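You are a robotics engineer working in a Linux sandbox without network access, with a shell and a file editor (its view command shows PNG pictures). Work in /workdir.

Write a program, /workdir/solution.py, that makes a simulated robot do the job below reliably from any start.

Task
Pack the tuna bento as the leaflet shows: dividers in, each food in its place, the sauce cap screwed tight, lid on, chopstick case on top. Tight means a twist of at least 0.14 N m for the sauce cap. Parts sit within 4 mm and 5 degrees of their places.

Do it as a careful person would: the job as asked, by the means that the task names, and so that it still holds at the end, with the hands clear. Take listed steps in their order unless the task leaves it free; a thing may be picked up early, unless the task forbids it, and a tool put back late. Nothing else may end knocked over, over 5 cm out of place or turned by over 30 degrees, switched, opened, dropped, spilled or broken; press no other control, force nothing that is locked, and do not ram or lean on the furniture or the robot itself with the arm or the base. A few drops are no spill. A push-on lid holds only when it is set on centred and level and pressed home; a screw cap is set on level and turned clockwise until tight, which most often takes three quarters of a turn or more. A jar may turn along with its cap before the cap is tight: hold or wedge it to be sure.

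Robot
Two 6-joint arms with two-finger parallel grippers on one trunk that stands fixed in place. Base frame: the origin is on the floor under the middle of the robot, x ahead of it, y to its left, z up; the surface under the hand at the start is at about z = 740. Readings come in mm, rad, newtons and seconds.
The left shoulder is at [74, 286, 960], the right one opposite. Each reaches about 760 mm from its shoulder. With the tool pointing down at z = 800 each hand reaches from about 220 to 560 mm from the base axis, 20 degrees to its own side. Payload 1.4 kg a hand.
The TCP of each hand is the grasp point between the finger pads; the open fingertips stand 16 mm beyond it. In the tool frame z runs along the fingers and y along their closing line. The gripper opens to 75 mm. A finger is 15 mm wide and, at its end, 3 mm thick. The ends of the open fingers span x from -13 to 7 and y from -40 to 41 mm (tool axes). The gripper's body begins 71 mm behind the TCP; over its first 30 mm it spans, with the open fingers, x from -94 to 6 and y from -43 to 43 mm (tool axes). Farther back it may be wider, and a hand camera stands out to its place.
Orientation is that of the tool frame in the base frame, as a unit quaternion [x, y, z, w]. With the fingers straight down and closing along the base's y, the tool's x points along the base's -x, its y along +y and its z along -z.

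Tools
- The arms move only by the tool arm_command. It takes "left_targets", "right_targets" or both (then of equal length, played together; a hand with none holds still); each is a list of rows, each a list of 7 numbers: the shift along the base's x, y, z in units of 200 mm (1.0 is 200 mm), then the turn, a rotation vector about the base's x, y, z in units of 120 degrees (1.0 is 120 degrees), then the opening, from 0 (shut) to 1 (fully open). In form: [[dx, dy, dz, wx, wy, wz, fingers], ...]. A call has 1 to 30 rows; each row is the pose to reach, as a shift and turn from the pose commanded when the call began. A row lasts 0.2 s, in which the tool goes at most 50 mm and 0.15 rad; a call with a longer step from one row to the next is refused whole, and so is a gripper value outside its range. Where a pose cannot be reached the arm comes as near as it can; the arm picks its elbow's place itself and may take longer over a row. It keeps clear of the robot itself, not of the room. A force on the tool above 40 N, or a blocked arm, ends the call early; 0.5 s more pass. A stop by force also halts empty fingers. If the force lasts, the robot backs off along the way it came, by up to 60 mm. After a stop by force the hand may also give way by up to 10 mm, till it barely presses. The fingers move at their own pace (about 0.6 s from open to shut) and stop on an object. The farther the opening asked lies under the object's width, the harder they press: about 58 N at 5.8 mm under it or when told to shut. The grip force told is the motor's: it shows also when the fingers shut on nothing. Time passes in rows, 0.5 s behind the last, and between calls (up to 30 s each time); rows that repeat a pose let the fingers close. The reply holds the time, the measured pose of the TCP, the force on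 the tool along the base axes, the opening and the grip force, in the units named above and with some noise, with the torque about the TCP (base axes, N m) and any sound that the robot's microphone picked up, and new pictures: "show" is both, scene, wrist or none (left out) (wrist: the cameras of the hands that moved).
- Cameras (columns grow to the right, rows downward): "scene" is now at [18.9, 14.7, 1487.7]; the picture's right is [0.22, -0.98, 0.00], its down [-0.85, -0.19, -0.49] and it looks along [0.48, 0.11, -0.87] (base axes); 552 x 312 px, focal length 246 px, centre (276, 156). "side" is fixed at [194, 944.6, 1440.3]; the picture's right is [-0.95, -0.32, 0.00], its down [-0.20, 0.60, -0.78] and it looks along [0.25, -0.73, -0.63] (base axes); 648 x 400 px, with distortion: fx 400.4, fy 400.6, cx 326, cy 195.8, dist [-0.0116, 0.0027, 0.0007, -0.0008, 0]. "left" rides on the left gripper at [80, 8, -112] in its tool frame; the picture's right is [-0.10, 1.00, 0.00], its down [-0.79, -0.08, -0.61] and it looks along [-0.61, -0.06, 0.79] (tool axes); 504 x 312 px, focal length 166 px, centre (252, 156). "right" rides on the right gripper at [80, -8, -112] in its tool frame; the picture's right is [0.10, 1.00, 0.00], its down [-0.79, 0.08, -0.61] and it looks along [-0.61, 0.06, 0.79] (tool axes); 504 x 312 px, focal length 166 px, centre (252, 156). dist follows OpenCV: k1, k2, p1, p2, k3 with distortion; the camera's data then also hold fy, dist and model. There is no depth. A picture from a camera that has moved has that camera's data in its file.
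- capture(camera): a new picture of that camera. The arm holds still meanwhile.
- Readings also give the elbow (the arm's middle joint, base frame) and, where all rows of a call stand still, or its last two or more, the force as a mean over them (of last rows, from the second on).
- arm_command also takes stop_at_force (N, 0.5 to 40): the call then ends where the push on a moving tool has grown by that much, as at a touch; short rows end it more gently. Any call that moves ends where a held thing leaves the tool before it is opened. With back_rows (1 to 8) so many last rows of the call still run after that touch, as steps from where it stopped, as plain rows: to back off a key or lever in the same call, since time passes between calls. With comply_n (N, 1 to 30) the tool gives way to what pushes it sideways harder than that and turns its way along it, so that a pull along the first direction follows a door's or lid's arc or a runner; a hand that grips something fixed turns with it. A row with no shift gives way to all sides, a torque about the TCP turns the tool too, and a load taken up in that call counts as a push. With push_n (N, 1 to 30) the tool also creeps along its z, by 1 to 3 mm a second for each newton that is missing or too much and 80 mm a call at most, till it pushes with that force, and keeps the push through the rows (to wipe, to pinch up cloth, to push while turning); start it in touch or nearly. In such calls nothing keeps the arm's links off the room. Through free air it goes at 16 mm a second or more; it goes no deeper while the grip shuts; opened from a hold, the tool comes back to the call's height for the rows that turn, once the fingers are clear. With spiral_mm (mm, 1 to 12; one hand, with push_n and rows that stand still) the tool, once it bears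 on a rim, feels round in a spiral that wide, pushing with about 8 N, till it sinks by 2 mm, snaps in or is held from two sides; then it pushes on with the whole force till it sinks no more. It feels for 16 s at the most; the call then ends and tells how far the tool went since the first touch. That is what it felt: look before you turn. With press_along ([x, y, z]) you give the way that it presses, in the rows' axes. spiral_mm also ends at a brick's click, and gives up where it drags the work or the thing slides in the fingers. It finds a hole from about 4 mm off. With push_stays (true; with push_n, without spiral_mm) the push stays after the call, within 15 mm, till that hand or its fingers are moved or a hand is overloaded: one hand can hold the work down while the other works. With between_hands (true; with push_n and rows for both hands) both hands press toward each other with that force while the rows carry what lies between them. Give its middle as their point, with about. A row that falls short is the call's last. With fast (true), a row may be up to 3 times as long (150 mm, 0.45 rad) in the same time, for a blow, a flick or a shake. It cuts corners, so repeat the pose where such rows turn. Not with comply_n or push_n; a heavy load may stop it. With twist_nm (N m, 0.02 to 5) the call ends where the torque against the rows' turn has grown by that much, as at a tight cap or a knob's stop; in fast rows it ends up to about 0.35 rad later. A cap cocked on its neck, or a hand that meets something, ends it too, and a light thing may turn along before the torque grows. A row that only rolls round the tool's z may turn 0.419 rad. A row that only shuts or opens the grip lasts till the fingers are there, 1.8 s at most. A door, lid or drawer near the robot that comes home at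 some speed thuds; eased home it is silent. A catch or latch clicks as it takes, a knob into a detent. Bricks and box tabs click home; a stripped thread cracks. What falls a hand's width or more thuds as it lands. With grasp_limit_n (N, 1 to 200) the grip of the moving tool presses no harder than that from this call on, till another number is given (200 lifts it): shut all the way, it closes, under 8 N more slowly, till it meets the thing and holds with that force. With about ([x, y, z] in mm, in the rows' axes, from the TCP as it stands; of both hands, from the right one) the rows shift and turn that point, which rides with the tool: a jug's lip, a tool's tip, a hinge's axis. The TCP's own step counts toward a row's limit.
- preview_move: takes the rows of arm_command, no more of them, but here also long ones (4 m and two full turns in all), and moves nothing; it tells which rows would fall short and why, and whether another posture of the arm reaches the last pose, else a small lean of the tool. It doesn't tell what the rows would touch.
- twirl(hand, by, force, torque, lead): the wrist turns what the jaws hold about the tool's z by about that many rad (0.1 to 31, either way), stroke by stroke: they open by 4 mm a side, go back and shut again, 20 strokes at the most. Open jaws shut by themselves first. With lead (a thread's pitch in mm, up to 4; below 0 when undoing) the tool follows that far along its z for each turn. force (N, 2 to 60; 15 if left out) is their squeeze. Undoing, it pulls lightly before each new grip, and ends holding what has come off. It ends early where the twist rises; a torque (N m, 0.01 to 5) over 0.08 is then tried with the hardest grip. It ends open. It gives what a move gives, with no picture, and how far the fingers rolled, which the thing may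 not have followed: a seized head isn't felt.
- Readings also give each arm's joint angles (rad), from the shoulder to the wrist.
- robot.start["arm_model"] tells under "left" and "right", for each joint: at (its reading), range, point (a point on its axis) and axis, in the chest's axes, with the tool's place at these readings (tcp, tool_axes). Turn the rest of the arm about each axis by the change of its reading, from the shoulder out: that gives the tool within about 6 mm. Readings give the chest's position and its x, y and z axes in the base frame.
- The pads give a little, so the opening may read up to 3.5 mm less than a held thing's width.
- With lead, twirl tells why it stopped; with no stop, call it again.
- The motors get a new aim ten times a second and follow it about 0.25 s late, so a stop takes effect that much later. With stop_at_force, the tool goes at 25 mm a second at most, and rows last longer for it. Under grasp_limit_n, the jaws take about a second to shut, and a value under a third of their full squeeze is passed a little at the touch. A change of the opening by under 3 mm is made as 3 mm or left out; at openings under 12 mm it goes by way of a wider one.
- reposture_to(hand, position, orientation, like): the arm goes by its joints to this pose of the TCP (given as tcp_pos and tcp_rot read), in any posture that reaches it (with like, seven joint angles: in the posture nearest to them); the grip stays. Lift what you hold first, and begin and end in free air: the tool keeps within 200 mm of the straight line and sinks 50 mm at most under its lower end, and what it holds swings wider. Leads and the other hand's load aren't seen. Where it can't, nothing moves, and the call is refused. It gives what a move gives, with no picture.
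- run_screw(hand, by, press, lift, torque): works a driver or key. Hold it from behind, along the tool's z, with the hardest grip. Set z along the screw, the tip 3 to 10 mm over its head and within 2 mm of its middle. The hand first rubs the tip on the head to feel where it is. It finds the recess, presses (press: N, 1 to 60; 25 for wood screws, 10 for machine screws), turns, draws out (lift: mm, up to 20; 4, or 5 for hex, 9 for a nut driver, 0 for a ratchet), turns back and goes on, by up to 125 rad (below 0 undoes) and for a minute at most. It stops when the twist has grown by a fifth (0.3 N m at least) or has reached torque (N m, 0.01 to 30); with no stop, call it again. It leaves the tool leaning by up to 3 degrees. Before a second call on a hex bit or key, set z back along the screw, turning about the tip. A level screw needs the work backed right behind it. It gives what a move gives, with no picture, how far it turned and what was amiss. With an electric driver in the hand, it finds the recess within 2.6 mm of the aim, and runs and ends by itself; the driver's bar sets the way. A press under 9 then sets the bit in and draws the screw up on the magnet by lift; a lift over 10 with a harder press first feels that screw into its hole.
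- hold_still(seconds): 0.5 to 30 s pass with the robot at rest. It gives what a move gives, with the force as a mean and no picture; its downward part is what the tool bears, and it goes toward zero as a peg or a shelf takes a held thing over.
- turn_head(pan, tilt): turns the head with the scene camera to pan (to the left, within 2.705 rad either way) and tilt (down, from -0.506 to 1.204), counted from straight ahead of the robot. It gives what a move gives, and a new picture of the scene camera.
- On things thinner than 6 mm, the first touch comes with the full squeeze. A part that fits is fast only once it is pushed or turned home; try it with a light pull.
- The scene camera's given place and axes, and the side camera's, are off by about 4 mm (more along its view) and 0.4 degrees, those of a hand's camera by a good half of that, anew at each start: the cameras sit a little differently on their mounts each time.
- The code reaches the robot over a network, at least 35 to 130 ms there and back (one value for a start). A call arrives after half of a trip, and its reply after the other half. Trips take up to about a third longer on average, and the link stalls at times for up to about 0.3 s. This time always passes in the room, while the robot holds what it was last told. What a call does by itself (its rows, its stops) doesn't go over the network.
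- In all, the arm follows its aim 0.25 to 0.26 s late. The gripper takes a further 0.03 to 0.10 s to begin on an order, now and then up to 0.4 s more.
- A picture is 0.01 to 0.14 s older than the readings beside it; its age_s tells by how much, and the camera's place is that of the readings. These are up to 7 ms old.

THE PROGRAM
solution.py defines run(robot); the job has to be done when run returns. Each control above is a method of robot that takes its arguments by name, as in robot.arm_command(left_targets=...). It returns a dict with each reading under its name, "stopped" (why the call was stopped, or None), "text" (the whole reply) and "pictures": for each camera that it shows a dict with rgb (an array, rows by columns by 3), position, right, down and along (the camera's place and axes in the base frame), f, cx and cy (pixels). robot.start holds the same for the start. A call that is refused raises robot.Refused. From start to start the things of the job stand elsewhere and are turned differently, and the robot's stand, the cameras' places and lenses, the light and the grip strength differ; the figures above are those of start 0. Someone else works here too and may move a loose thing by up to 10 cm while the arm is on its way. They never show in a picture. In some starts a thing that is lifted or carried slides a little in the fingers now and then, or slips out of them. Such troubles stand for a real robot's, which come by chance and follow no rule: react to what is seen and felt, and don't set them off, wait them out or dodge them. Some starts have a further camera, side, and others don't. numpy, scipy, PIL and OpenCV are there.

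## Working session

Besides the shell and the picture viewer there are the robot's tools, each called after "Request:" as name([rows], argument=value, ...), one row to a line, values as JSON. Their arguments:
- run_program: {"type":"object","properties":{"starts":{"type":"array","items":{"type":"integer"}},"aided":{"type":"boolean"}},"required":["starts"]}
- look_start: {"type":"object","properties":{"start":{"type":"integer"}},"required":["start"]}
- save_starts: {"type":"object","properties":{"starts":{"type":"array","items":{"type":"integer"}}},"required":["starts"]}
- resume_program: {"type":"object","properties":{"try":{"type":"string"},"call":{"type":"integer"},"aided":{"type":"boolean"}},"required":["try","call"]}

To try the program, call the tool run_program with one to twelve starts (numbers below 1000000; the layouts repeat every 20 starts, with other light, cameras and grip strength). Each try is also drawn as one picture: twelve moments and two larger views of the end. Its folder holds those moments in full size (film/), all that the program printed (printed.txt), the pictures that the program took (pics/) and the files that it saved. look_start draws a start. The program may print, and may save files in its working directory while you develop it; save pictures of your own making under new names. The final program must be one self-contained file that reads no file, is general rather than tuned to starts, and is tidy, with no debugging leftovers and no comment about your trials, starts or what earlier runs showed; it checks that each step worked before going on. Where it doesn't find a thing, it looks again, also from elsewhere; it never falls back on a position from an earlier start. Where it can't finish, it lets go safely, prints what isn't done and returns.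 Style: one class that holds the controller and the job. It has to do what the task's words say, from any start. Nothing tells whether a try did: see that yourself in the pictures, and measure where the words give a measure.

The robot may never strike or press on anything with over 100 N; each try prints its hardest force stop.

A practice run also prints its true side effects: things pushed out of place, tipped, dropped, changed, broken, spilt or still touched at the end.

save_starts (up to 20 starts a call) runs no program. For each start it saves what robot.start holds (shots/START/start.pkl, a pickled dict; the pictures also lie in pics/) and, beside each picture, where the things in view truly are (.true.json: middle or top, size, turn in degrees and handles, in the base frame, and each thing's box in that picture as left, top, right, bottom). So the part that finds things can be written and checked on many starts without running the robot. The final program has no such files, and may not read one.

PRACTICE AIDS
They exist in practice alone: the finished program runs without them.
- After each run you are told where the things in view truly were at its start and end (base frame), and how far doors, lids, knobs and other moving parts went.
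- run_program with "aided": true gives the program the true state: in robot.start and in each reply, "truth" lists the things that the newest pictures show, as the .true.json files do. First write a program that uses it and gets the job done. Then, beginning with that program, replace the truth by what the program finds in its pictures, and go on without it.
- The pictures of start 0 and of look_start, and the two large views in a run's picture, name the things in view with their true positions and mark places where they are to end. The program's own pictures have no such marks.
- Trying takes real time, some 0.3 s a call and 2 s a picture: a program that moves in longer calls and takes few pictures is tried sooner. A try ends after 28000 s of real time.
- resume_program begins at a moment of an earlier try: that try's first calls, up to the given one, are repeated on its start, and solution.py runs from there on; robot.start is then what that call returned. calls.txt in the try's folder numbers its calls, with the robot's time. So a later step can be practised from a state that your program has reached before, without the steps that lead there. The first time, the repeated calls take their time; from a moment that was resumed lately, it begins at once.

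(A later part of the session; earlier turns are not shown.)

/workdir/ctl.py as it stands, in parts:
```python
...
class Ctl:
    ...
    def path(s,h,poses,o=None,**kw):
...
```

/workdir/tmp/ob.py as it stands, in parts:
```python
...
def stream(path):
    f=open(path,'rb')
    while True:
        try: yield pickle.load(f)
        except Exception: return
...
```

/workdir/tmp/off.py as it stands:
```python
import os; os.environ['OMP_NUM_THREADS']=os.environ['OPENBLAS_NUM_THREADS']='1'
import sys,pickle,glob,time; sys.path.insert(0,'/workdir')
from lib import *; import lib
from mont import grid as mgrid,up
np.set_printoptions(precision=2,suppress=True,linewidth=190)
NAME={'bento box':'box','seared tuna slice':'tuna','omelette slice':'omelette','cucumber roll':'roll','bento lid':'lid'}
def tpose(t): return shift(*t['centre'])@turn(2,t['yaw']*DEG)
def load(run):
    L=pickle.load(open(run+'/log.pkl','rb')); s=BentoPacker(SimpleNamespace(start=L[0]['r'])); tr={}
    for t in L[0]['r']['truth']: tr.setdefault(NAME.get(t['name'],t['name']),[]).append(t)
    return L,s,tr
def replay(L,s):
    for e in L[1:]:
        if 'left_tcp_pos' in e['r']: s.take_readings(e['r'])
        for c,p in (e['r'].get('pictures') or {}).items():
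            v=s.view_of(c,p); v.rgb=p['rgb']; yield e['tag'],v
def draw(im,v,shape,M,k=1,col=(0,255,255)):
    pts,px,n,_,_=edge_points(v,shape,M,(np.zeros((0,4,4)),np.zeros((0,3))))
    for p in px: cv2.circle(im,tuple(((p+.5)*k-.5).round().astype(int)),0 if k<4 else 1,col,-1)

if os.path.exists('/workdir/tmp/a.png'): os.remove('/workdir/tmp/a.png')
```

```bash
cd /workdir && cat src/40_job.py
```

```text
    # ------------------------------------------------------------ putting things in their places

    def sits(self, thing):
        """Whether the thing is seen in its place; one that was found there before is judged a little more mildly."""
        if thing.holder != 'box' or thing.doubtful:
            return False
        off, (shifted, angle) = inv(thing.place) @ thing.pose, (3.4, 4.4) if thing.seated else (2.7, 3.5)
        turned = abs(wrap(yaw_of(off), thing.shape.period)) if thing.shape.period else 0
        thing.seated = norm(off[:2, 3]) < shifted and abs(off[2, 3]) < 3 and max(tilt_of(off), turned) < angle * DEG
        return thing.seated

    def overhead(self, thing):
        """The tool's pose that has the camera straight over the thing and shows most of the box beside the fingers."""
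        heading, pitch, height = grid(np.arange(24) * np.pi / 12, [0.15, 0.35], [222, 250])
        tools = (shift(*self.where(thing)[:2, 3], BOARD_Z + height + 20 * (thing is self.case)) @ turn(2, heading) @ turn(1, pitch) @ FLIP
                 @ shift(*-CAMERA_MOUNT['left'][:3, 3]))
        rim = carry(self.where(self.box), corner_points(self.box.shape, 20))
        shows = in_sight('left', tools, rim[rim[:, 2] > BOARD_Z + 30]).mean(1)
        way = abs(self.rough_joints('left', tools) - self.arms['left'].q) @ [1, 1, 1, 1, 1, 0.3]
        costs = self.awkwardness('left', tools) + 0.4 * way - 3 * shows
        return tools[np.argmin(costs + (15 - self.clearance(tools, self.bulk('left', 75))).clip(0))]

    def inspect(self, things):
        """Looks straight down on each of these things in the box, and with that on their neighbours."""
        while things:
            self.reach('left', self.overhead(things[0]), 75)
            view = self.look('left', [self.box])
            near = things[:1] + [thing for thing in self.known(things[:1]) if thing.shape.small and thing.holder == 'box'
                                 and norm((self.where(thing) - self.where(things[0]))[:2, 3]) < 75 and self.shown(view, thing) > 0.9]
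            for thing in near:
                self.loosen(thing, 1.5, 0.3, 0.01, 1 / thing.shape.half.max())
                thing.doubtful = not self.confirm(view, thing)
            things = [thing for thing in things if thing not in near]

    def leeway(self, thing, goal, reach, heights):
        """The goal, shifted along the box by up to this much to where the thing has most room on its way down."""
        steps = np.linspace(-reach, reach, 17)
        poses = self.where(self.box) @ shift(steps, 0, np.array(heights)[:, None]) @ goal
        room = distances(carry(poses, corner_points(thing.shape)), self.solids([thing], floor=False)).min((0, 2))
        return shift(steps[np.argmax(np.minimum(room, 9) - 0.1 * abs(steps))]) @ goal

    def come_over(self, thing, goal, up, tolerance=FINE):
        """Brings the load to this height over its goal in the box, and aims it there."""
        self.reach('left', self.over('left', goal, 'box', max(up + 10, 62)))
        view = self.look_at_load('left', [self.box])
        self.look_round(view, (self.where(self.box) @ goal)[:3, 3], [thing])
        self.approach('left', self.over('left', goal, 'box', up))
        self.aim('left', lambda: self.over('left', goal, 'box', up), [self.box, thing], tolerance)

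    def lay_in(self, thing, goal):
        """Sets a food, a cup or the pot on the floor of the box."""
        self.come_over(thing, self.leeway(thing, goal, 8, [8, 25, 42]), 38)
        self.approach('left', self.over('left', self.leeway(thing, goal, 8, [8, 25]), 'box', 8), 35)
        goal = self.leeway(thing, goal, 0.8, [8])
        self.look_at_load('left')
        self.approach('left', self.over('left', goal, 'box', 2.5), 20)
        self.aim('left', lambda: self.over('left', goal, 'box', 2.5), [self.box, thing], FINE * [0.9, 0.9, 1, 1.3, 1.3, 1])
        if norm(self.miss('left', self.over('left', goal, 'box', 2.5))[:3]) > 5:
            raise RuntimeError(f'the {thing.kind} does not get down to its place')
        self.release('left', goal, 'box', 1.5)
        self.inspect([thing])

    def offsets(self, thing, goal):
        """How far each corner of the load is from where it would be at the goal, along the goal's axes."""
        self.look_at_load('left', [self.box])
        corners = corner_points(thing.shape)
        return carry(inv(self.where(self.box) @ goal) @ self.where(thing), corners) - corners

    def work_in(self, thing, goal, heights, slop):
        """Lowers a close fit through these heights over its goal, and feels for the way in if it catches on an edge."""
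        for up in heights:
            self.approach('left', self.over('left', goal, 'box', up), 25)
            if self.offsets(thing, goal)[:, 2].max() > max(up, 0) + slop:
                self.play('left', [self.arms['left'].command] * 3, push_n=10, spiral_mm=4, press_along=[0, 0, -1])
                self.loosen(self.box, 1.5, 0, 0, 0.015)
                if self.offsets(thing, goal)[:, 2].max() > slop:
                    raise RuntimeError(f'the {thing.kind} does not go in')
                return

    def slot_in(self, divider, goal):
        if self.camouflaged(divider):
            self.reach('left', self.arms['left'].lifted)
            self.look_at_load('left')
        self.come_over(divider, goal, 52)
        self.approach('left', self.over('left', goal, 'box', 38), 25)
        self.aim('left', lambda: self.over('left', goal, 'box', 38), [self.box], FINE * [0.8, 0.6, 1, 1, 0.6, 0.4])
        self.work_in(divider, goal, (24, 8, -6), 5)
        self.approach('left', self.over('left', goal, 'box', 0), 25)
        if abs(self.offsets(divider, goal)[:, 1]).max() > 4.5:
            raise RuntimeError(f'the {divider.kind} stands beside its slot')
        self.release('left', goal, 'box', 1)
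        self.assume(divider, self.where(self.box) @ goal, np.diag(FINE**2) / 4, 'box')

    def press_on(self, lid, goal):
        """The lid hides the rim and fits closely: one corner is hooked in first and draws the box into line."""
        corner, hinge = np.array([118.6, 83.1, -5]), unit(np.array([-118.6, 83.1, 0]))

        def hooked(tilt, along, up):
            pose = goal @ shift(*corner + [along, along, 0]) @ twist(np.r_[0, 0, 0, tilt * hinge]) @ shift(*-corner)
            return self.over('left', pose, 'box', up)

        self.come_over(lid, goal, 60, FINE * 2)
        self.approach('left', hooked(0.07, -3, 14))
        self.settle('left', hooked(0.07, -3, 14), FINE * [0.8, 0.8, 1, 0.5, 0.4, 0.4])
        for step in ((0.07, -3, -1), (0.07, 4, -1), (0, 4, -2), (0, 0, -6)):
            self.approach('left', hooked(*step), 15)
        self.clicked = False
        self.play('left', [self.arms['left'].command] * 25, push_n=28, press_along=[0, 0, -1])
        self.regain_command('left')
        self.say('clicked', self.clicked, untwist(inv(self.where(self.box) @ goal) @ self.where(lid)) * U)
        self.release('left', goal, 'box', 1)
        for thing in self.things:
            if thing.holder == 'box':
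                thing.pose, thing.holder = None, None
        self.box.kind, self.box.shape, self.packed = 'closed box', SHAPES['closed box'], []
        self.loosen(self.box, 3, 0, 0, 0.02)
        self.look('left', [self.box])

    def lay_on(self, case, goal):
        self.come_over(case, goal, 19, FINE * [1, 0.6, 1, 1, 1, 0.5])
        self.work_in(case, goal, [0], 4)
        self.release('left', goal, 'box', 1)
        self.inspect([case])

    # ------------------------------------------------------------ the sauce cap

    def stroke(self, goal):
        """The cap's poses, clockwise, through the longest turn that the wrist can make at this goal."""
        goals = shift(*goal[:3, 3]) @ turn(2, np.arange(0, 2 * np.pi, 0.1))
        tools = self.over('left', goals, 'box', 0)
        easy = self.awkwardness('left', tools) < 1.2
        return goals[easy][np.argsort(-inverse('left', tools[easy])[:, 5])]

    def screw_on(self, cap, goal):
        """Turns the cap down on its thread, pressing so that the pot doesn't turn along too soon."""
        arm, turned = self.arms['left'], 0
        self.come_over(cap, self.stroke(goal)[0], 20)
        arc = self.stroke(shift(z=19.3) @ self.pot.pose)
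        self.aim('left', lambda: self.over('left', arc[0], 'box', 5), [self.box, cap])
        while True:
            press = -30 if turned else -15
            self.approach('left', self.over('left', arc[0], 'box', press), 40)
            self.follow('left', self.joints_for('left', self.over('left', arc, 'box', press)))
            self.approach('left', self.over('left', arc[-1], 'box', -3))
            turned += 0.1 * len(arc)
            if turned > 8.5:
                break
            self.look_at_load('left', [self.box])
            arc = self.stroke(shift(*(inv(self.where(self.box)) @ self.where(cap))[:2, 3], arc[0, 2, 3]))
            hold, arm.hold = arm.hold, 0
            self.fingers('left', 49)
            self.follow('left', self.joints_for('left', self.over('left', arc[::-1], 'box', 14)))
            self.approach('left', self.over('left', arc[0], 'box', -2))
            self.settle('left', self.over('left', arc[0], 'box', -2), FINE * [1, 1, 1.5, 1, 1, 5])
            arm.hold = hold
            self.fingers('left', 0)
        self.release('left', shift(z=-4) @ arc[-1], 'box', 2)

    def reshape_pot(self, kind):
        """The pot counts as one thing with its cap while that is on it."""
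        pot = self.pot
        rise = shift(z=SHAPES[kind].half[2] - pot.shape.half[2])
        pot.kind, pot.shape, pot.pose, pot.place = kind, SHAPES[kind], pot.pose @ rise, pot.place @ rise

    def close_pot(self):
        """Fetches the cap and turns it onto the pot's thread."""
        cap, pot = self.cap, self.pot
        cap.place = shift(z=19.3) @ pot.pose
        if self.fetch(cap) is not None:
            self.screw_on(cap, cap.place)
            self.look('left', [self.box, cap])
            pose, cap.pose, cap.holder = self.where(cap), None, None
            self.reshape_pot('closed pot')
            pose = shift(*pose[:2, 3], self.where(pot)[2, 3])
            self.assume(pot, pose, self.spread(pot, pose, 1, 1, 0.02, 0), 'box')

    def cap_came_off(self):
        cap, pot = self.cap, self.pot
        self.assume(cap, self.where(pot) @ shift(z=12), self.cov[np.ix_(pot.rows, pot.rows)], 'left')
        self.reshape_pot('pot')
        self.assume(pot, self.where(self.box) @ pot.place, np.diag(FINE**2), 'box')
        pot.doubtful = True
        raise RuntimeError('the cap had not caught the thread')

    def seal_pot(self):
        """One step towards having the pot in its place with the cap tight; True once it is so."""
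        if self.pot.kind == 'closed pot' and not self.tight:
            self.tight = self.tighten()
        elif self.fill() and not self.tight:
            self.close_pot()
        return self.tight and all(map(self.sits, self.packed))

    def tighten(self):
        """Lifts the pot by its cap; the right hand holds it while the left one twists.  True once the cap is tight."""
        pot, showing = self.pot, forward('left', SHOWING)
        if self.fetch(pot) is None:
            return False
        self.reach('left', showing)
        self.look_at_load('left')
        axis = shift(z=-7) @ twist(np.r_[0, 0, 0, untwist(inv(pot.pose))[3:]])
        body = self.where(pot) @ axis
        grip = lambda back: self.where(pot) @ axis @ turn(2, -0.9) @ turn(1, -np.pi / 2) @ shift(2.5, 0, -8 - back)
        turned = lambda angle: body @ turn(2, angle) @ inv(axis) @ inv(pot.pose)
        self.approach('left', turned(-0.8))
        self.travel('right', self.joints_for('right', grip(130)), 62)
        try:
            for back in (60, 30, 0):
                self.approach('right', grip(back))
                self.aim('right', lambda: grip(back), [pot], FINE * (1.3 + back / 30), 2)
            return self.twist_tight(turned)
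        finally:
            self.fingers('right', 62)
            self.slide('right', self.tool('right') @ shift(z=-130), 90)

    def twist_tight(self, turned):
        stops = 0
        for _ in range(14):
            width = self.fingers('right', 0, grasp_limit_n=30)
            if width < 5:
                self.cap_came_off()
            if not 30 < width < 37.5:
                raise RuntimeError('the right hand does not find the pot under the cap')
            start = untwist(inv(turned(0)) @ self.tool('left'))[5]
            path = self.joints_for('left', turned(np.arange(start + 0.02, 0.1, 0.02)[:28]))
            stopped = not self.follow('left', path, twist_nm=TIGHT)
            now = untwist(inv(turned(0)) @ self.tool('left'))[5]
            stops = stops + 1 if stopped and (not stops or now - start < 0.2) else int(stopped)
            if stops == 2:
                return True
            if now > -0.3:
                self.fingers('right', 50)
                self.approach('left', turned(-0.8))
        return False

    # ------------------------------------------------------------ getting things within reach

    def stand(self, thing):
        """Moves a small thing to the board near the left hand: upright if that can be done, else half way there or
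        as it lies.  Returns whether a hand could take it."""
        upward = lambda: resting_frame(thing.shape, self.where(thing))[:3, 2]
        aims = [(np.eye(3)[2], False, 0)] + [(np.eye(3)[0], False, 0)] * bool(upward()[2] < -0.5)
        best, bound = None, 22
        for up, rough, extra in aims + [(upward(), True, 1 if upward()[2] > 0.5 else 6)]:
            goals = self.stands(thing, up)
            for hand in SIDE if bound > 4 or not rough else ():
                way = self.plan(hand, thing, goals, rough, bound - extra)
                if way is not None:
                    best, bound = (way, up), way.cost + extra
        if best is not None:
            way, up = best
            self.pick(thing, way)
            ways = [self.plan(way.hand, thing, self.stands(thing, each)) for each in (up, upward())]
            self.set_down(way.hand, (ways[0] or ways[1] or way).goal)
        return best is not None

    def stage(self, thing):
        """Brings a small thing within easy reach, or else a neighbour that is in the hand's way."""
        apart = lambda other: norm((self.where(other) - self.where(thing))[:3, 3])
        loose = [other for other in self.known([thing]) if other.shape.small and not other.seated and apart(other) < 80]
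        if not any(self.stand(each) for each in [thing] + sorted(loose, key=apart)):
            thing.doubtful = thing.holder not in SIDE
            raise RuntimeError(f'no hand can take the {thing.kind}')

    def unload(self, hand):
        """Puts down what the hand holds: a small thing on the board, a large one where it was taken."""
        thing = self.held(hand)
        if thing is not None and not (thing.shape.small and self.stand(thing)):
            self.set_down(hand, thing.origin)

    def shove_aside(self, thing, goals):
        """Carries a large thing to one of the goals."""
        way = self.plan('left', thing, goals, True)
        if way is None:
            thing.doubtful = thing.holder not in SIDE
            raise RuntimeError(f'the {thing.kind} cannot be moved')
        self.pick(thing, way)
        self.set_down('left', (self.plan('left', thing, goals) or way).goal)

    def place_box(self):
        """One step towards having the box where the left hand reaches all of it; True once it is there."""
        self.clear_doubts([self.box, self.lid, self.case])
        poses = self.flat_poses(self.box, np.arange(-150, 360, 15))
        poses = np.r_[[self.where(self.box)], poses[norm(poses[:, :2, 3] - [60, 300], axis=1) < 470]]
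        points = self.footprint(self.box, poses)
        movable = [self.lid, self.case]
        room = distances(points, self.solids([self.box] + movable, floor=False)).min(1)
        in_way = np.array([distances(points, [(self.where(thing), thing.shape.half, 0)]).min(1) < 14 for thing in movable])
        costs = self.box_costs(poses) + (self.beyond_board(points).max(1) + 5).clip(0) / 12
        costs[0] -= 1.2 if self.box.holder is None else -np.inf
        costs[1:] += (np.where(room > 22, (35 - room).clip(0) / 15, np.inf) + [1.0, 0.6] @ in_way)[1:]
        best = costs.argmin()
        if best and in_way[:, best].any():
            thing = self.held('left') or movable[in_way[:, best].argmax()]
            self.shove_aside(thing, self.sidings(thing, poses[best]))
        elif best:
            good = (costs < costs[best] + 0.5) & ~in_way.any(0) & (np.arange(len(poses)) > 0)
            goals = np.r_[poses[good], poses[good] @ turn(2, np.pi)], 3 * np.tile(costs[good] - costs[best], 2)
            self.shove_aside(self.box, lambda grip: goals)
        return not best

    def face_fan(self):
        """Turns the box's frame so that its front is the wall with the gold fan."""
        x, z = grid(np.r_[-12:13:4, -60:-39:4, 40:61:4], np.arange(-2, 11, 3))
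        towards = np.sign((inv(self.box.pose) @ [60, 300, 0, 1])[1])
        points = carry(self.box.pose, np.c_[x, np.full(len(x), 88.5 * towards), z])
        tools, shows = self.outlooks('left', points, (810, 930), 30000)
        eyes = (tools @ CAMERA_MOUNT['left'])[:, :3, 3]
        rays = eyes - points.mean(0)
        worth = shows.all(1) * towards * (rays @ self.box.pose[:3, 1]) / norm(rays, axis=1)**2
        for k in np.argsort(-worth)[:min(60, (worth > 0).sum())]:
            clear = self.clearance(tools[k], self.bulk('left', 75)) > 20
            if clear and not hidden(eyes[k], points, self.blocks(without=[self.box])).any():
                self.reach('left', tools[k], 75)
                view = self.look('left', [self.box])
                pixels = project(view, carry(inv(self.camera(view)), points))
                if look_up(view, pixels)[1].mean() > 0.9:
                    gold = cv2.remap(view.colour, *pixels.T[:, None].astype(np.float32), cv2.INTER_LINEAR)[0, :, 1]
                    fan = np.median(gold[abs(x) < 20]) - np.median(gold[abs(x) > 20]) > 25
                    self.front = turn(2, np.pi * (fan == (towards > 0)))
                    return True
        return False

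    # ------------------------------------------------------------ the job

    def clear_doubts(self, needed):
        for thing in needed:
            self.locate(thing)
        for thing in self.known():
            if thing.doubtful:
                with suppress(RuntimeError):
                    self.locate(thing, far=False)

    def fetch(self, thing):
        """Takes the thing with the left hand, fit for its place; or else brings it nearer and returns None."""
        for hand in SIDE:
            if self.held(hand) is not thing:
                self.unload(hand)
        self.clear_doubts([self.box, thing])
        way = self.plan('left', thing, self.seats(thing), not thing.shape.small, 5 if thing.shape.small else np.inf)
        if way is not None and not thing.ambiguous:
            self.pick(thing, way)
            return inv(self.where(self.box)) @ (self.plan('left', thing, self.seats(thing)) or way).goal
        if not thing.shape.small:
            thing.doubtful = thing.holder not in SIDE
            raise RuntimeError(f'the {thing.kind} cannot be taken to its place')
        return self.stage(thing)

    def fill(self):
        """One step for the first of the things packed so far that isn't in its place; True once they all are."""
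        self.clear_doubts([self.box] + self.packed)
        thing = next((thing for thing in self.packed if not self.sits(thing)), None)
        goal = thing and self.fetch(thing)
        if goal is not None:
            fit = {'long divider': self.slot_in, 'short divider': self.slot_in, 'lid': self.press_on, 'case': self.lay_on}
            fit.get(thing.kind, self.lay_in)(thing, goal)
        return all(map(self.sits, self.packed))

    def attempt(self, name, step, *arguments):
        """Repeats a step until it reports success, backing off after each setback."""
        for _ in range(10):
            try:
                if step(*arguments):
                    return
            except RuntimeError as setback:
                print(f'{name}: {setback}')
                self.back_off()
        raise RuntimeError(f'{name} did not succeed')

    def back_off(self):
        for hand in SIDE:
            if self.tool(hand)[2, 3] < BOARD_Z + 85:
                with suppress(RuntimeError):
                    self.withdraw(hand)

    def pack(self, kind):
        """Puts all things of a kind in their places, the nearest first."""
        for x, y, yaw in PLACES[kind]:
            free = [thing for thing in self.things if thing.kind == kind and thing.place is None]
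            thing = max(free, key=lambda thing: -1e3 if thing.pose is None else self.where(thing)[1, 3] - self.where(thing)[0, 3])
            z = LID_Z if thing is self.lid else self.box_level() - BOARD_Z - 27.5 + thing.shape.half[2]
            thing.place = self.front @ shift(x, y, z) @ turn(2, yaw * DEG)
            self.packed.append(thing)
            self.attempt(f'placing the {kind}', self.fill)

    def check_over(self):
        self.inspect([thing for thing in self.packed if thing.shape.small and self.sits(thing)])
        return self.fill()
```

```bash
cd /workdir && cat harness.py exp/j1.py exp/j3.py lg.sh tmp/ed.py; cat src/16_room.py
```

```text
# ======== dev harness
import sys, pickle, time, traceback
np.set_printoptions(precision=1, suppress=True, linewidth=170)
NAME={'closed box':'box','bento box':'box','seared tuna slice':'tuna','omelette slice':'omelette','cucumber roll':'roll','bento lid':'lid'}
U=np.array([1,1,1,1/DEG,1/DEG,1/DEG])
def tpose(t): return shift(*t['centre'])@turn(2,t['yaw']*DEG)
class Tap:
    def __init__(s,robot): s._r=robot; s.start=robot.start; s.Refused=robot.Refused; s.n=0; s.t=robot.start.get('t',0); s.last=dict(robot.start); s.f=open('calls.pkl','wb'); s.packer=None
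    def __getattr__(s,name):
        def call(**kw):
            s.n+=1
            try: r=getattr(s._r,name)(**kw)
            except s.Refused as e: print(f'[{s.n}] REFUSED',name,str(e)[:200]); raise
            s.last.update({k:v for k,v in r.items() if k!='pictures'}); s.t=r.get('t',s.t); s.pics=r.get('pictures')
            odd={k:v for k,v in r.items() if 'out of reach' in k or 'sound' in k or 'hear' in k or (k=='stopped' and v)}
            if 'push_n' in kw: odd=r['text'].split('chest')[-1][-400:]
            if odd: print(f'[{s.n}] t={s.t}',name,str(odd)[:400])
            pickle.dump((s.n,name,kw,{k:v for k,v in r.items() if k not in('pictures','truth')}),s.f); s.f.flush()
            return r
        return call
class Dev(BentoPacker):
    def __init__(s,robot):
        s.obs=open('obs.pkl','wb'); s.quiet=False; s.t0=time.time(); super().__init__(Tap(robot))
    def say(s,*a): print(f'[{s.robot.n}] t={s.robot.t:.0f}',*a)
    def truth(s,kind): return [t for t in s.robot.last.get('truth',[]) if NAME.get(t['name'],t['name'])==kind]
    def of(s,kind): return [t for t in s.things if t.kind==kind]
    def from_truth(s):
        for kind in set(KINDS):
            for th,t in zip(s.of(kind),sorted(s.truth(kind),key=lambda t:-t['centre'][0])):
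                P=tpose(t); flat=t['tilt']==0; s.assume(th,P,s.spread(th,P,4,.6 if flat else 3,.005 if flat else .03 if t['tilt']<5 else .3,.03))
        s.set_room(shift(*s.of('long divider')[0].pose[:3,3]))
    def view_of(s,camera,picture):
        v=super().view_of(camera,picture); v.n=s.robot.n; v.camera=camera; v.width=s.arms[camera].width if camera in s.arms else 0; v.gains=np.median(s.gains.get(camera,[np.ones(3)])[-9:],0); return v
    def observe(s,view,thing,*a,**k):
        rows=np.r_[:78,thing.rows]; M0,J=s.expect(view,thing); cov=J@s.cov[np.ix_(rows,rows)]@J.T; blocks=s.blocks(s.camera(view),[thing])
        ok=super().observe(view,thing,*a,**k); M1,_=s.expect(view,thing)
        pickle.dump(dict(n=view.n,hand=view.hand,width=view.width,gains=view.gains,kind=thing.kind,held=thing.holder,stats=s.stats[:2],M0=M0,M1=M1,cov=cov,ok=ok,blocks=blocks,cam=s.camera(view)),s.obs); s.obs.flush()
        if not(s.quiet and ok): s.say(' see',thing.kind,thing.holder or '',untwist(inv(M0)@M1)*U if ok else 'FAILED %.2f %.2f'%s.stats[:2])
        return ok
    def layout(s):
        T=pickle.load(open('/workdir/tmp/truths.pkl','rb')); box=lambda L:np.array([t['centre'] for t in L if t['name']=='bento box'][0])
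        return min(range(20),key=lambda n:norm(box(T[n])-box(s.robot.start['truth'])))
    def force(s,hand='left'): return np.array(s.robot.last.get(hand+'_mean force',s.robot.last[hand+'_ft_force']))
    def save(s,name):
        pickle.dump({k:v for k,v in vars(s).items() if k not in('robot','obs','t0')},open(name+'.state','wb')); s.say('state saved',name); open(name+'.stamp','w').write(repr((s.robot.t,list(s.robot.last['left_tcp_pos']))))
    def load(s,path):
        d=pickle.load(open(path,'rb')); new=s.things; vars(s).update(d)
        for t,n in zip(s.things,new): v={**vars(n),**vars(t)}; vars(t).clear(); vars(t).update(v); t.shape=SHAPES[t.kind]
    def pick(s,th,way):
        if th.holder!=way.hand:
            g=way.grip; T=s.where(th)@g.pose; a=untwist(inv(g.pose)@g.held)[3:]/DEG
            s.say('PICK',th.kind,way.hand,s.where(th)[:3,3],'tilt %.0f tool tilt %.0f askew %.0f open %.0f/%.0f cost %.1f/%.1f'%(tilt_of(s.where(th))/DEG,tilt_of(T@FLIP)/DEG,norm(a),g.opening,g.width,g.cost,way.cost),'->',way.goal[:3,3],'yaw %.0f tilt %.0f'%(yaw_of(way.goal)/DEG,tilt_of(way.goal)/DEG))
        return super().pick(th,way)
    def true_off(s,th):
        T=s.truth(th.kind); B=s.truth('box')
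        if not T or not B or th.place is None: return ''
        B=tpose(B[0]); B=B@turn(2,np.pi*(B[:3,0]@s.where(s.box)[:3,0]<0)); t=min(T,key=lambda t:norm(t['centre']-(B@th.place)[:3,3])); d=inv(th.place)@inv(B)@tpose(t)
        return 'true %s yaw %.0f tilt %.0f'%(d[:3,3].round(0),wrap(yaw_of(d),np.pi)/DEG*bool(th.shape.period),t['tilt'])
    def sits(s,th):
        ok=super().sits(th)
        if th.holder=='box' and not th.doubtful and(getattr(th,'said',None) is None or th.said[0]!=ok or norm(th.said[1]-th.pose[:3,3])>1):
            th.said=ok,th.pose[:3,3]; d=inv(th.place)@th.pose; s.say('SITS' if ok else 'OFF',th.kind,d[:3,3],'yaw %.1f tilt %.1f'%(wrap(yaw_of(d),np.pi)/DEG*bool(th.shape.period),tilt_of(d)/DEG),s.true_off(th))
        return ok
    def grasp(s,h,th,g):
        m=s.miss(h,s.where(th)@g.pose)*U
        try: super().grasp(h,th,g)
        finally: s.say(' grasp miss',m,'width',s.arms[h].width,'force',s.robot.last.get(h+'_grip_force'))
    def release(s,h,goal,holder,sw):
        th=s.held(h); th.said=None
        if holder: s.say(' release',untwist(inv(s.frame(holder)@goal)@s.where(th))*U,'width',s.arms[h].width)
        return super().release(h,goal,holder,sw)
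    def gauge(s,b,w): s.say(' GAUGE',w,[t['tilt'] for t in sorted(s.truth('rice ball'),key=lambda t:norm(t['centre']-s.where(b)[:3,3]))[:1]]); super().gauge(b,w)
    def offsets(s,th,goal):
        h=super().offsets(th,goal); s.say(' height %.1f'%h[:,2].max(),untwist(inv(s.where(s.box)@goal)@s.where(th))*U,s.force()); return h
    def back_off(s):
        s.setbacks=getattr(s,'setbacks',0)+1; s.say('setback',s.setbacks)
        if s.setbacks>LIMIT: raise KeyError('too many setbacks')
        super().back_off()
    def table_views(s,count):
        s.sweeps=getattr(s,'sweeps',0)+1; s.say('table views')
        if s.sweeps>LIMIT+1: raise KeyError('too many sweeps')
        return super().table_views(count)
    def look_for(s,th,p,r,c):
        s.merits=[]; n=s.robot.n; ok=super().look_for(th,p,r,c); s.say(' look for',th.kind,p,r,'from',n,'ok' if ok else 'FAILED',*['%.2f'%m for m in sorted(s.merits)[:-4:-1]],'' if th.pose is None else 'tilt %.0f'%(tilt_of(s.where(th))/DEG)); return ok
    def noted(s,thing,each,found):
        if not s.quiet: s.say(' noted',thing.kind,each.pose[:3,3],'tilt %.0f share %.2f outline %.2f merit %.0f'%(tilt_of(each.pose)/DEG,each.share,each.outline,each.merit))
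    def error(s,th):
        T=[t for t in s.robot.last.get('truth',[]) if NAME.get(t['name'],t['name'])==th.kind] or [t for t in s.robot.start.get('truth',[]) if NAME.get(t['name'],t['name'])==th.kind]
        if th.pose is None: return th.kind+' MISSING'
        if not T: return ''
        P=s.where(th); t=min(T,key=lambda t:norm(t['centre']-P[:3,3])); d=P[:3,3]-t['centre']; tl=tilt_of(P)/DEG; dy=abs(wrap(yaw_of(P)-t['yaw']*DEG,np.pi))/DEG*bool(th.shape.period)
        return f"{th.kind} off {norm(d[:2]):.0f} dz {d[2]:.0f} tilt {tl:.0f}/{t['tilt']:.0f} yaw {dy:.0f}" if norm(d[:2])>20 or abs(tl-t['tilt'])>8 or(dy>8 and tl<45) else ''
MOCK=False; LIMIT=2
def phases(s):
    def pack(*kinds): return lambda:[s.pack(k) for k in kinds]
    return dict(survey=s.survey,box=lambda:s.attempt('box',s.place_box),dividers=pack('long divider','short divider'),fan=lambda:s.attempt('fan',s.face_fan),
        tuna=pack('tuna'),omelette=pack('omelette'),rice=pack('rice ball'),cups=pack('ginger cup','bean cup'),rolls=pack('roll'),pot=pack('pot'),
        cap=lambda:s.attempt('cap',s.seal_pot),check=lambda:s.attempt('check',s.check_over),lid=pack('lid'),case=pack('case'))
def go(s,*names):
    for name in names or phases(s):
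        s.say('=====',name); s.setbacks=s.sweeps=0; phases(s)[name](); s.save(name); s.done=name
def resume(s):
    import glob
    for f in sorted(glob.glob('/workdir/runs/*/*.stamp'))[::-1]:
        if open(f).read()==repr((s.robot.start['t'],list(s.robot.start['left_tcp_pos']))):
            s.load(f[:-5]+'state'); s.quiet=True; s.say('loaded',f); N=list(phases(s)); name=f.split('/')[-1][:-6]
            return N[N.index(name)+1:] if name in N else N
    return list(phases(s))
def run(robot):
    import contextlib
    s=Dev(robot); s.done=''; err=''
    with open('log.txt','w',buffering=1) as f, contextlib.redirect_stdout(sys.stdout if MOCK else f):
        try: experiment(s)
        except Exception: print(traceback.format_exc()); err=traceback.format_exc().splitlines()[-1]
    s.say('done',s.done,err,'real',round(time.time()-s.t0),'cpu',round(time.process_time()))
def experiment(s):
    s.quiet=True; go(s,*resume(s))
def experiment(s):
    global SOFT_SQUEEZE
    s.quiet=True; todo=resume(s); n=s.layout() if 'survey' in todo else -1
    if n in (2,4,7,13,14): todo=['survey','box','fan','lid','case']
    if n in (0,3,9): todo=['survey','box','fan','rice','rolls']
    if n in (1,): SOFT_SQUEEZE=40; todo=['survey','box','fan','omelette','cups','rolls','rice']
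    go(s,*todo)
#!/bin/bash
# lg.sh RUN_START PHASE [lines] : log from that phase on
r=runs/${1/_/_start}; echo "--- $1"; sed -n "/===== $2/,\$p" $r/log.txt | grep -v '^  \|^Trace\|^$\|^During\|state saved' | sed 's/ t=[0-9.]*//; s/  */ /g' | cut -c1-230 | head -${3:-60}
import os; os.chdir('/workdir')
def sub(path, old, new):
    s=open(path).read(); assert old in s, (path, old[:60]); open(path,'w').write(s.replace(old,new,1))
def between(path, a, b, new):
    s=open(path).read(); i=s.index(a); j=s.index(b,i) if b else len(s); open(path,'w').write(s[:i]+new+s[j:])
# ---------------------------------------------------------------- distances

def distances(points, solids):
    """Distance of each point from the nearest solid (pose, half sizes, corner radius), up to 60 mm."""
    flat = points.reshape(-1, 3).astype(np.float32)
    least, low, high = np.full(len(flat), 60.0), flat.min(0, initial=1e4), flat.max(0, initial=-1e4)
    for pose, half, corner in solids:
        middle, extent = pose[:3, 3], abs(pose[:3, :3]) @ half + 60
        if (middle - extent < high).all() and (middle + extent > low).all():
            near = np.flatnonzero(abs(flat[:, 2] - middle[2]) < extent[2])
            near = near[(abs(flat[near, :2] - middle[:2]) < extent[:2]).all(1)]
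            x, y, z = (abs((flat[near] - middle) @ pose[:3, :3]) - half + [corner, corner, 0]).T
            side = np.hypot(x.clip(0), y.clip(0)) + np.minimum(np.maximum(x, y), 0) - corner
            gap = np.hypot(side.clip(0), z.clip(0)) + np.minimum(np.maximum(side, z), 0)
            least[near] = np.minimum(least[near], gap)
    return least.reshape(points.shape[:-1])


def hand_points(opening, step=5):
    """Balls (x, y, z, radius) that stand for the hand, in the tool's frame."""
    fingers = finger_points(opening, step).reshape(-1, 3)
    return np.r_[np.c_[fingers, np.zeros(len(fingers))], np.c_[BODY_POINTS, np.full(len(BODY_POINTS), 8)]]


def opened(balls, openings):
    """The points of a shut hand's balls, with the fingers moved to each of these openings."""
    sides = np.repeat([1, -1, 0], [(len(balls) - len(BODY_POINTS)) // 2] * 2 + [len(BODY_POINTS)])
    return balls[:, :3] + sides[:, None] * [0, 0.5, 0] * openings[..., None, None]


def corner_points(shape, step=12):
    """Points along the edges of the shape's bulk."""
    x, y, z = shape.half
    if not shape.period:
        angle, height = grid(np.arange(16) * np.pi / 8, [-z, z])
        return np.c_[x * np.cos(angle), x * np.sin(angle), height]
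    points = np.c_[tuple(grid(*(np.linspace(-1, 1, int(2 * half / step) + 2) for half in shape.half)))]
    return points[(abs(points) == 1).sum(1) >= 2] * shape.half


def straight(start, goal, step, slow=True):
    """Poses along a straight way, at most step mm apart, closer together towards the end."""
    way = untwist(inv(start) @ goal)
    count = max(norm(way[:3]) / step, norm(way[3:]) * 250 / step, 1)
    share = np.linspace(0, 1, int(count) + 2)[1:]
    return start @ twist((share * (1.6 - 0.6 * share) if slow else share)[:, None] * way)


def in_sight(hand, tools, points):
    """Which points the hand's camera sees beside the open fingers, at each of the tool's poses."""
    seen = carry(inv(tools @ CAMERA_MOUNT[hand]), points)
    u, v = np.moveaxis(seen[..., :2] / seen[..., 2:].clip(1), -1, 0)
    return (abs(u) < 1.3) & (abs(v) < 0.8) & ((v < -0.22) | (abs(u) > 0.8 + v) | (abs(u) < 0.1) & (v < 0.1))
```

```bash
cd /workdir && cp -r src src_ctx9 && ./lg.sh 030_2 lid 14; ./lg.sh 030_14 lid 14; ./lg.sh 030_7 lid 50; cat tmp/v1.py; cat src/15_vision.py | sed -n 95,220p
```

```text
--- 030_2
[145] ===== lid
[145] PICK lid left [291.2 608.2 751.2] tilt 0 tool tilt 0 askew 0 open 53/33 cost 0.0/0.0 -> [458.1 304.1 809.9] yaw -91 tilt 0
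[155] grasp miss [ 1.1 -0.1 0.3 0. 0. 0. ] width 35.0 force 29.3
[159] see box FAILED 0.32 0.22
[159] see box FAILED 0.33 0.22
placing the lid: the box is not where it was
[159] setback 1
[174] look for box [458. 304.3 777.4] 140 from 168 ok 1.40 0.00 tilt 0
[174] PICK lid left [291.5 610.8 751.1] tilt 0 tool tilt 0 askew 0 open 53/33 cost 0.0/0.0 -> [457.6 304.1 810.3] yaw -91 tilt 0
[183] grasp miss [-0.2 -1.3 0.4 0.2 -0.5 0.1] width 35.3 force 29.8
[187] see box FAILED 0.34 0.24
[187] see box FAILED 0.36 0.24
placing the lid: the box is not where it was
[187] setback 2
--- 030_14
[128] ===== lid
[128] PICK lid left [296. 661.4 751.1] tilt 0 tool tilt 0 askew 0 open 53/33 cost 0.0/0.0 -> [453.9 304.3 810.5] yaw 91 tilt 0
[135] grasp miss [-0.7 0.3 -0.2 0. 0.1 0.1] width 35.1 force 29.8
[140] see box FAILED 0.31 0.25
[140] see box FAILED 0.32 0.27
placing the lid: the box is not where it was
[140] setback 1
[155] look for box [453.6 304.4 778.1] 140 from 149 ok 1.67 0.00 tilt 0
[155] PICK lid left [295.8 660.9 751. ] tilt 0 tool tilt 0 askew 0 open 53/33 cost 0.0/0.0 -> [454. 305.5 810.4] yaw 91 tilt 0
[162] grasp miss [1. 0.5 1.6 0.2 0.2 0. ] width 35.1 force 29.1
[167] see box FAILED 0.29 0.26
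[167] see box FAILED 0.32 0.24
placing the lid: the box is not where it was
[167] setback 2
--- 030_7
[114] ===== lid
[114] PICK lid left [438.3 652.8 761.6] tilt 1 tool tilt 14 askew 0 open 53/33 cost 0.3/0.3 -> [494.1 262.5 810.1] yaw -89 tilt 0
[126] grasp miss [ 0.2 2.8 1.4 -0.2 0.2 -0.1] width 35.1 force 28.7
[145] arm_command axes: [[1.0, 0.0, 0.0005], [0.0, 1.0, 0.0003], [-0.0005, -0.0003, 1.0]]
head pan, tilt: [0.099, 1.049]
[146] clicked False [ 1. -0.4 -0.5 1.1 0.1 0.1]
[146] release [ 1. -0.4 -0.5 1.1 0.1 0.1] width 35.2
[149] ===== case
[149] PICK case left [440.8 443.3 759.2] tilt 0 tool tilt 0 askew 0 open 42/22 cost 0.9/1.1 -> [493.4 269.7 818. ] yaw 91 tilt 0
[161] grasp miss [ 1.7 -0.5 -0.3 0.3 0.4 -0.1] width 21.4 force 22.2
[189] height 8.8 [ 1.3 4.7 8.5 1. 0.1 -0. ] [-0.3 0.9 6.6]
[190] arm_command axes: [[1.0, 0.0, 0.0002], [0.0, 1.0, 0.0001], [-0.0002, -0.0001, 1.0]]
head pan, tilt: [0.099, 1.049]
[192] height 8.5 [ 1.6 6.6 5.5 3.3 -1.4 -1.6] [-0.9 0.4 9.6]
placing the case: the case does not go in
[192] setback 1
[206] height 0.6 [-1.4 -0.5 0.3 0. 0.2 -0.3] [ 0.1 -0.6 2.5]
[206] release [-1.4 -0.5 0.3 0. 0.2 -0.3] width 21.4
[210] SITS case [ 0. -0. -0.1] yaw 0.3 tilt 0.9 
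"""v1.py RUN:N[:kind] ... -> observation overlays (raw | overlay)"""
from ob import *
ims=[]; raw='-r' in sys.argv; crop=next((int(a[2:]) for a in sys.argv if a[:2]=='-c'),None); k=next((int(a[2:]) for a in sys.argv if a[:2]=='-k'),1)
for a in sys.argv[1:]:
    if a[0]=='-': continue
    r,n,*kind=a.split(':'); run=rundir(r.replace('_','_start')) if not os.path.exists('runs/'+r.replace('_','_start')) else 'runs/'+r.replace('_','_start')
    O=[o for o in stream(run+'/obs.pkl') if o['n']==int(n) and(not kind or kind[0] in o['kind'])]
    if not O: print('none',a); O=[o for o in stream(run+'/obs.pkl') if o['n']<=int(n)]
    ims.append(show(run,O[-1],k,crop,() if raw else('M0','M1')))
w=max(1,1600//ims[0].shape[1])
while len(ims)%w and len(ims)>w: ims.append(ims[0]*0)
cv2.imwrite('tmp/a.png',np.vstack([np.hstack(ims[j:j+w]) for j in range(0,len(ims),w)])[...,::-1])


def agreement(view, shape, poses, blocks):
    """How many pixels speak for each pose less those against it, and how many pixels the shape covers in view.

    poses and blocks are in the camera's frame; what is hidden is judged at the first pose.
    """
    points = carry(poses[0], shape.points)
    keep = (shape.normal[shape.face] @ poses[0, :3, :3].T * unit(points)).sum(1) < 0.45
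    keep[keep] = ~hidden(np.zeros(3), points[keep], blocks)
    if shape.lined:
        keep &= ~hidden(inv(poses[0])[:3, 3], shape.points, (shift(*-shape.boxes[:, 0].T), shape.boxes[:, 1] - 1))
    poses, face = poses.astype(np.float32), shape.face[keep]
    points = carry(poses, shape.points[keep].astype(np.float32))
    normals = shape.normal[face].astype(np.float32) @ np.swapaxes(poses[:, :3, :3], 1, 2)
    bins, seen = look_up(view, project(view, points))
    cover = np.maximum(-np.einsum('pnk,pnk->pn', normals, points), 0) / np.maximum(points[..., 2], 30)**3
    cover = cover * (seen & (points[..., 2] > 30)) * shape.patch * view.f**2
    return (cover * LIKENESS[shape.material[face], bins]).sum(1), cover.sum(1)


def search(view, shape, pose, cov, blocks, rng, rounds=5, count=160):
    """The pose near this one (camera frame; cov in the shape's own) that the colours speak for most.

    Returns the pose, the agreeing area in square mm and the share of the visible area that agrees.
    """
    def rate(steps):
        return np.array(agreement(view, shape, pose @ twist(steps), blocks)) * (max(pose[2, 3], 30) / view.f)**2

    size = 4 * np.prod(np.sort(shape.half)[1:])
    root = np.linalg.cholesky(cov + 1e-10 * np.eye(6))
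    mean, spread = np.zeros(6), 1.3 * np.eye(6)
    for _ in range(rounds):
        draws = np.vstack([mean, mean + rng.standard_normal((count, 6)) @ spread.T])
        merit = 40 * rate(draws @ root.T)[0] / size - (draws**2).sum(1) / 2
        best = draws[np.argsort(-merit)[:count // 10]]
        mean = np.average(best, 0, np.linspace(1, 0.1, len(best)))
        spread = np.linalg.cholesky(np.cov(best.T) + 0.1 * spread @ spread.T)
    area, cover = rate((root @ mean)[None])[:, 0]
    return pose @ twist(root @ mean), area, area / max(cover, 0.15 * size)


def edge_points(view, shape, pose, blocks):
    """Points along the edges that show at this pose, their normals in the picture, and the faces on either side."""
    facing = ((inv(pose)[:3, 3] - shape.middle) * shape.normal).sum(1) > 0
    sides = np.where(facing[shape.sides[:, :1]], shape.sides, shape.sides[:, ::-1])
    crease = facing[sides[:, 1]] | shape.lined
    shows = facing[sides[:, 0]] & (~crease | (np.diff(shape.material[sides])[:, 0] != 0))
    length = np.cumsum(norm(shape.ends[:, 1] - shape.ends[:, 0], axis=1) * shows)
    count = int(np.clip(length[-1] / 2, 2, 240))
    along = (np.arange(count) + 0.5) / count * length[-1]
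    edge = np.searchsorted(length, along)
    tangent = unit(shape.ends[edge, 1] - shape.ends[edge, 0])
    points = shape.ends[edge, 1] - tangent * (length[edge] - along)[:, None]
    seen = carry(pose, points)
    pixels = project(view, seen)
    normal = unit(project(view, carry(pose, points + tangent)) - pixels)[:, ::-1] * [1, -1]
    inward = project(view, carry(pose, points + unit(shape.middle[sides[edge, 0]] - points))) - pixels
    normal *= -np.sign((inward * normal).sum(1, keepdims=True))
    keep = look_up(view, pixels)[1] & (seen[:, 2] > 30) & ~hidden(np.zeros(3), seen, blocks)
    return points[keep], pixels[keep], normal[keep], shape.material[sides[edge[keep]]], crease[edge[keep]]


def find_edges(view, shape, pixels, normal, materials, crease, reach, sharp=False):
    """Offset of the picture's edge along each normal, and its weight.

    The materials' likeness tells roughly where the edge is; the steepest change of colour tells exactly.
    With sharp, any strong change of colour counts too: shade and mirroring disguise the materials.
    """
    steps = np.arange(-reach - 3, reach + 3.01, 0.5)
    line = (pixels[:, None] + normal[:, None] * steps[:, None]).astype(np.float32)
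    bins, seen = look_up(view, line)
    colour = cv2.remap(view.colour, line[..., 0], line[..., 1], cv2.INTER_CUBIC, borderMode=cv2.BORDER_REPLICATE)
    belongs = np.where(crease[:, None], (LIKENESS[materials[:, :1], bins] - LIKENESS[materials[:, 1:], bins]) / 2,
                       LIKENESS[np.unique(shape.material)[:, None, None], bins].max(0))
    drop = sum(belongs[:, 6 - k:len(steps) - 6 - k] - belongs[:, 6 + k:len(steps) - 6 + k] for k in (1, 2, 3, 4)) / 8
    if sharp:
        contrast = norm(colour[:, 3:-9] - colour[:, 9:-3], axis=2) / (colour[:, 6:-6, 2] + 15)
        drop = np.maximum(drop, 0.3 * drop) + 0.7 * np.tanh(contrast / 0.4)
    rows = np.arange(len(pixels))[:, None]
    rough = (drop * (1 - 0.3 * (steps[6:-6] / reach)**2)).argmax(1)[:, None] + 6
    near = colour[rows, rough + np.arange(-6, 7)]
    profile = (near * unit(near[:, 2:5].sum(1) - near[:, 8:11].sum(1))[:, None]).sum(-1)
    slope = profile[:, :-4] - profile[:, 4:]
    peak = slope[:, 1:-1].argmax(1)[:, None] + 1
    before, top, after = slope[rows, peak + [-1, 0, 1]].T
    offset = steps[rough + peak - 4][:, 0] + (before - after) / 4 / np.minimum(before - 2 * top + after, -1e-3)
    good = (top > 4) & (top >= np.maximum(before, after)) & seen[rows, rough + [-3, 3]].all(1)
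    good &= drop[rows, rough - 6][:, 0] > 0.25
    return np.where(good, offset, 0), good / (0.3 + 5 / np.maximum(top, 1))**2


def fit_edges(view, shape, pose, cov, blocks, reaches=(4, 3, 2, 2)):
    """Fits the shape's edges, starting from a pose (camera frame) that is known within cov.

    Returns the pose that the edges alone ask for, its information matrix and the share of edge points found.
    A seventh unknown takes up how much blur widens the outline.
    """
    prior = np.zeros((7, 7))
    prior[:6, :6], prior[6, 6] = inv(cov + 1e-8 * np.eye(6)), 1 / 0.45**2
    state = np.zeros(7)
    for reach in reaches:
        now = pose @ twist(state[:6])
        points, pixels, normal, materials, crease = edge_points(view, shape, now, blocks)
        if len(points) < 12:
            return pose, np.zeros((6, 6)), 0.0
        offset, weight = find_edges(view, shape, pixels, normal, materials, crease, reach, shape.sharp)
        seen = carry(now, points)
        pull = np.c_[normal, -(normal * seen[:, :2]).sum(1) / seen[:, 2]] * view.f / seen[:, 2:] @ now[:3, :3]
        slopes = np.c_[pull, np.cross(points, pull), ~crease | shape.lined]
        wanted = offset + slopes[:, :6] @ state[:6]
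        for _ in range(4):
            miss = wanted - slopes @ state
            weighted = slopes.T * weight * min(1, 60 / len(points)) / (1 + (miss / (0.25 * reach))**2)
            info, force = weighted @ slopes, weighted @ wanted
            state = np.linalg.solve(info + prior, force)
    share = np.mean((weight > 0) & (abs(wanted - slopes @ state) < 0.9))
    blur = info[:6, 6] / (info[6, 6] + prior[6, 6])
    info, force = info[:6, :6] - np.outer(blur, info[6, :6]), force[:6] - blur * force[6]
    return pose @ twist(np.linalg.solve(info + 1e-3 * prior[:6, :6], force + 1e-3 * prior[:6, :6] @ state[:6])), \
        info, share
```

```bash
cd /workdir && python tmp/v1.py -r 030_2:159:box 030_14:140:box 030_7:130:box && cp tmp/a.png tmp/b1.png && python tmp/v1.py 030_2:159:box 030_14:140:box 030_7:130:box && python -c "
import cv2,numpy as np
cv2.imwrite('tmp/a.png',np.vstack([cv2.imread('tmp/b1.png'),cv2.imread('tmp/a.png')]))"; python - <<'E'
import sys; sys.path.insert(0,'/workdir/tmp'); sys.path.insert(0,'/workdir')
from ob import *
for r in ('030_start7','030_start13','030_start4'):
    print(r,[(o['n'],round(o['stats'][1],2)) for o in stream('runs/'+r+'/obs.pkl') if o['kind']=='box' and o['n']>118])
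E
```

```text
none 030_7:130:box
none 030_7:130:box
030_start7 [(132, np.float64(0.37)), (134, np.float64(0.3)), (138, np.float64(0.52))]
030_start13 [(120, np.float64(0.88)), (126, np.float64(0.95)), (130, np.float64(0.94)), (133, np.float64(0.92)), (138, np.float64(0.81)), (140, np.float64(0.86)), (155, np.float64(0.47)), (157, np.float64(0.53))]
030_start4 [(122, np.float64(0.93)), (124, np.float64(0.97)), (138, np.float64(0.29)), (138, np.float64(0.31)), (140, np.float64(0.38)), (142, np.float64(0.46))]
```

View /workdir/tmp/a.png

```text
The path /workdir/tmp/a.png does not exist. Please provide a valid path.
```

```bash
cd /workdir && ls -la tmp/*.png | tail -5; python tmp/v1.py -r 030_2:159:box 030_14:140:box 030_7:132:box && cp tmp/a.png tmp/b1.png && python tmp/v1.py 030_2:159:box 030_14:140:box 030_7:132:box && python -c "
import cv2,numpy as np
cv2.imwrite('tmp/a.png',np.vstack([cv2.imread('tmp/b1.png'),cv2.imread('tmp/a.png')]))"; ls -la tmp/a.png
```

```text
-rw-r--r-- 1 agent agent  678337 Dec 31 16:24 tmp/panel4.png
-rw-r--r-- 1 agent agent  587632 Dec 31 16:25 tmp/panel5.png
-rw-r--r-- 1 agent agent  544802 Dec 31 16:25 tmp/panel6.png
-rw-r--r-- 1 agent agent  674251 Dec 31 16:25 tmp/panel7.png
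-rw-r--r-- 1 agent agent  656401 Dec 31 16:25 tmp/panel8.png
-rw-r--r-- 1 agent agent 1449891 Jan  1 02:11 tmp/a.png
```

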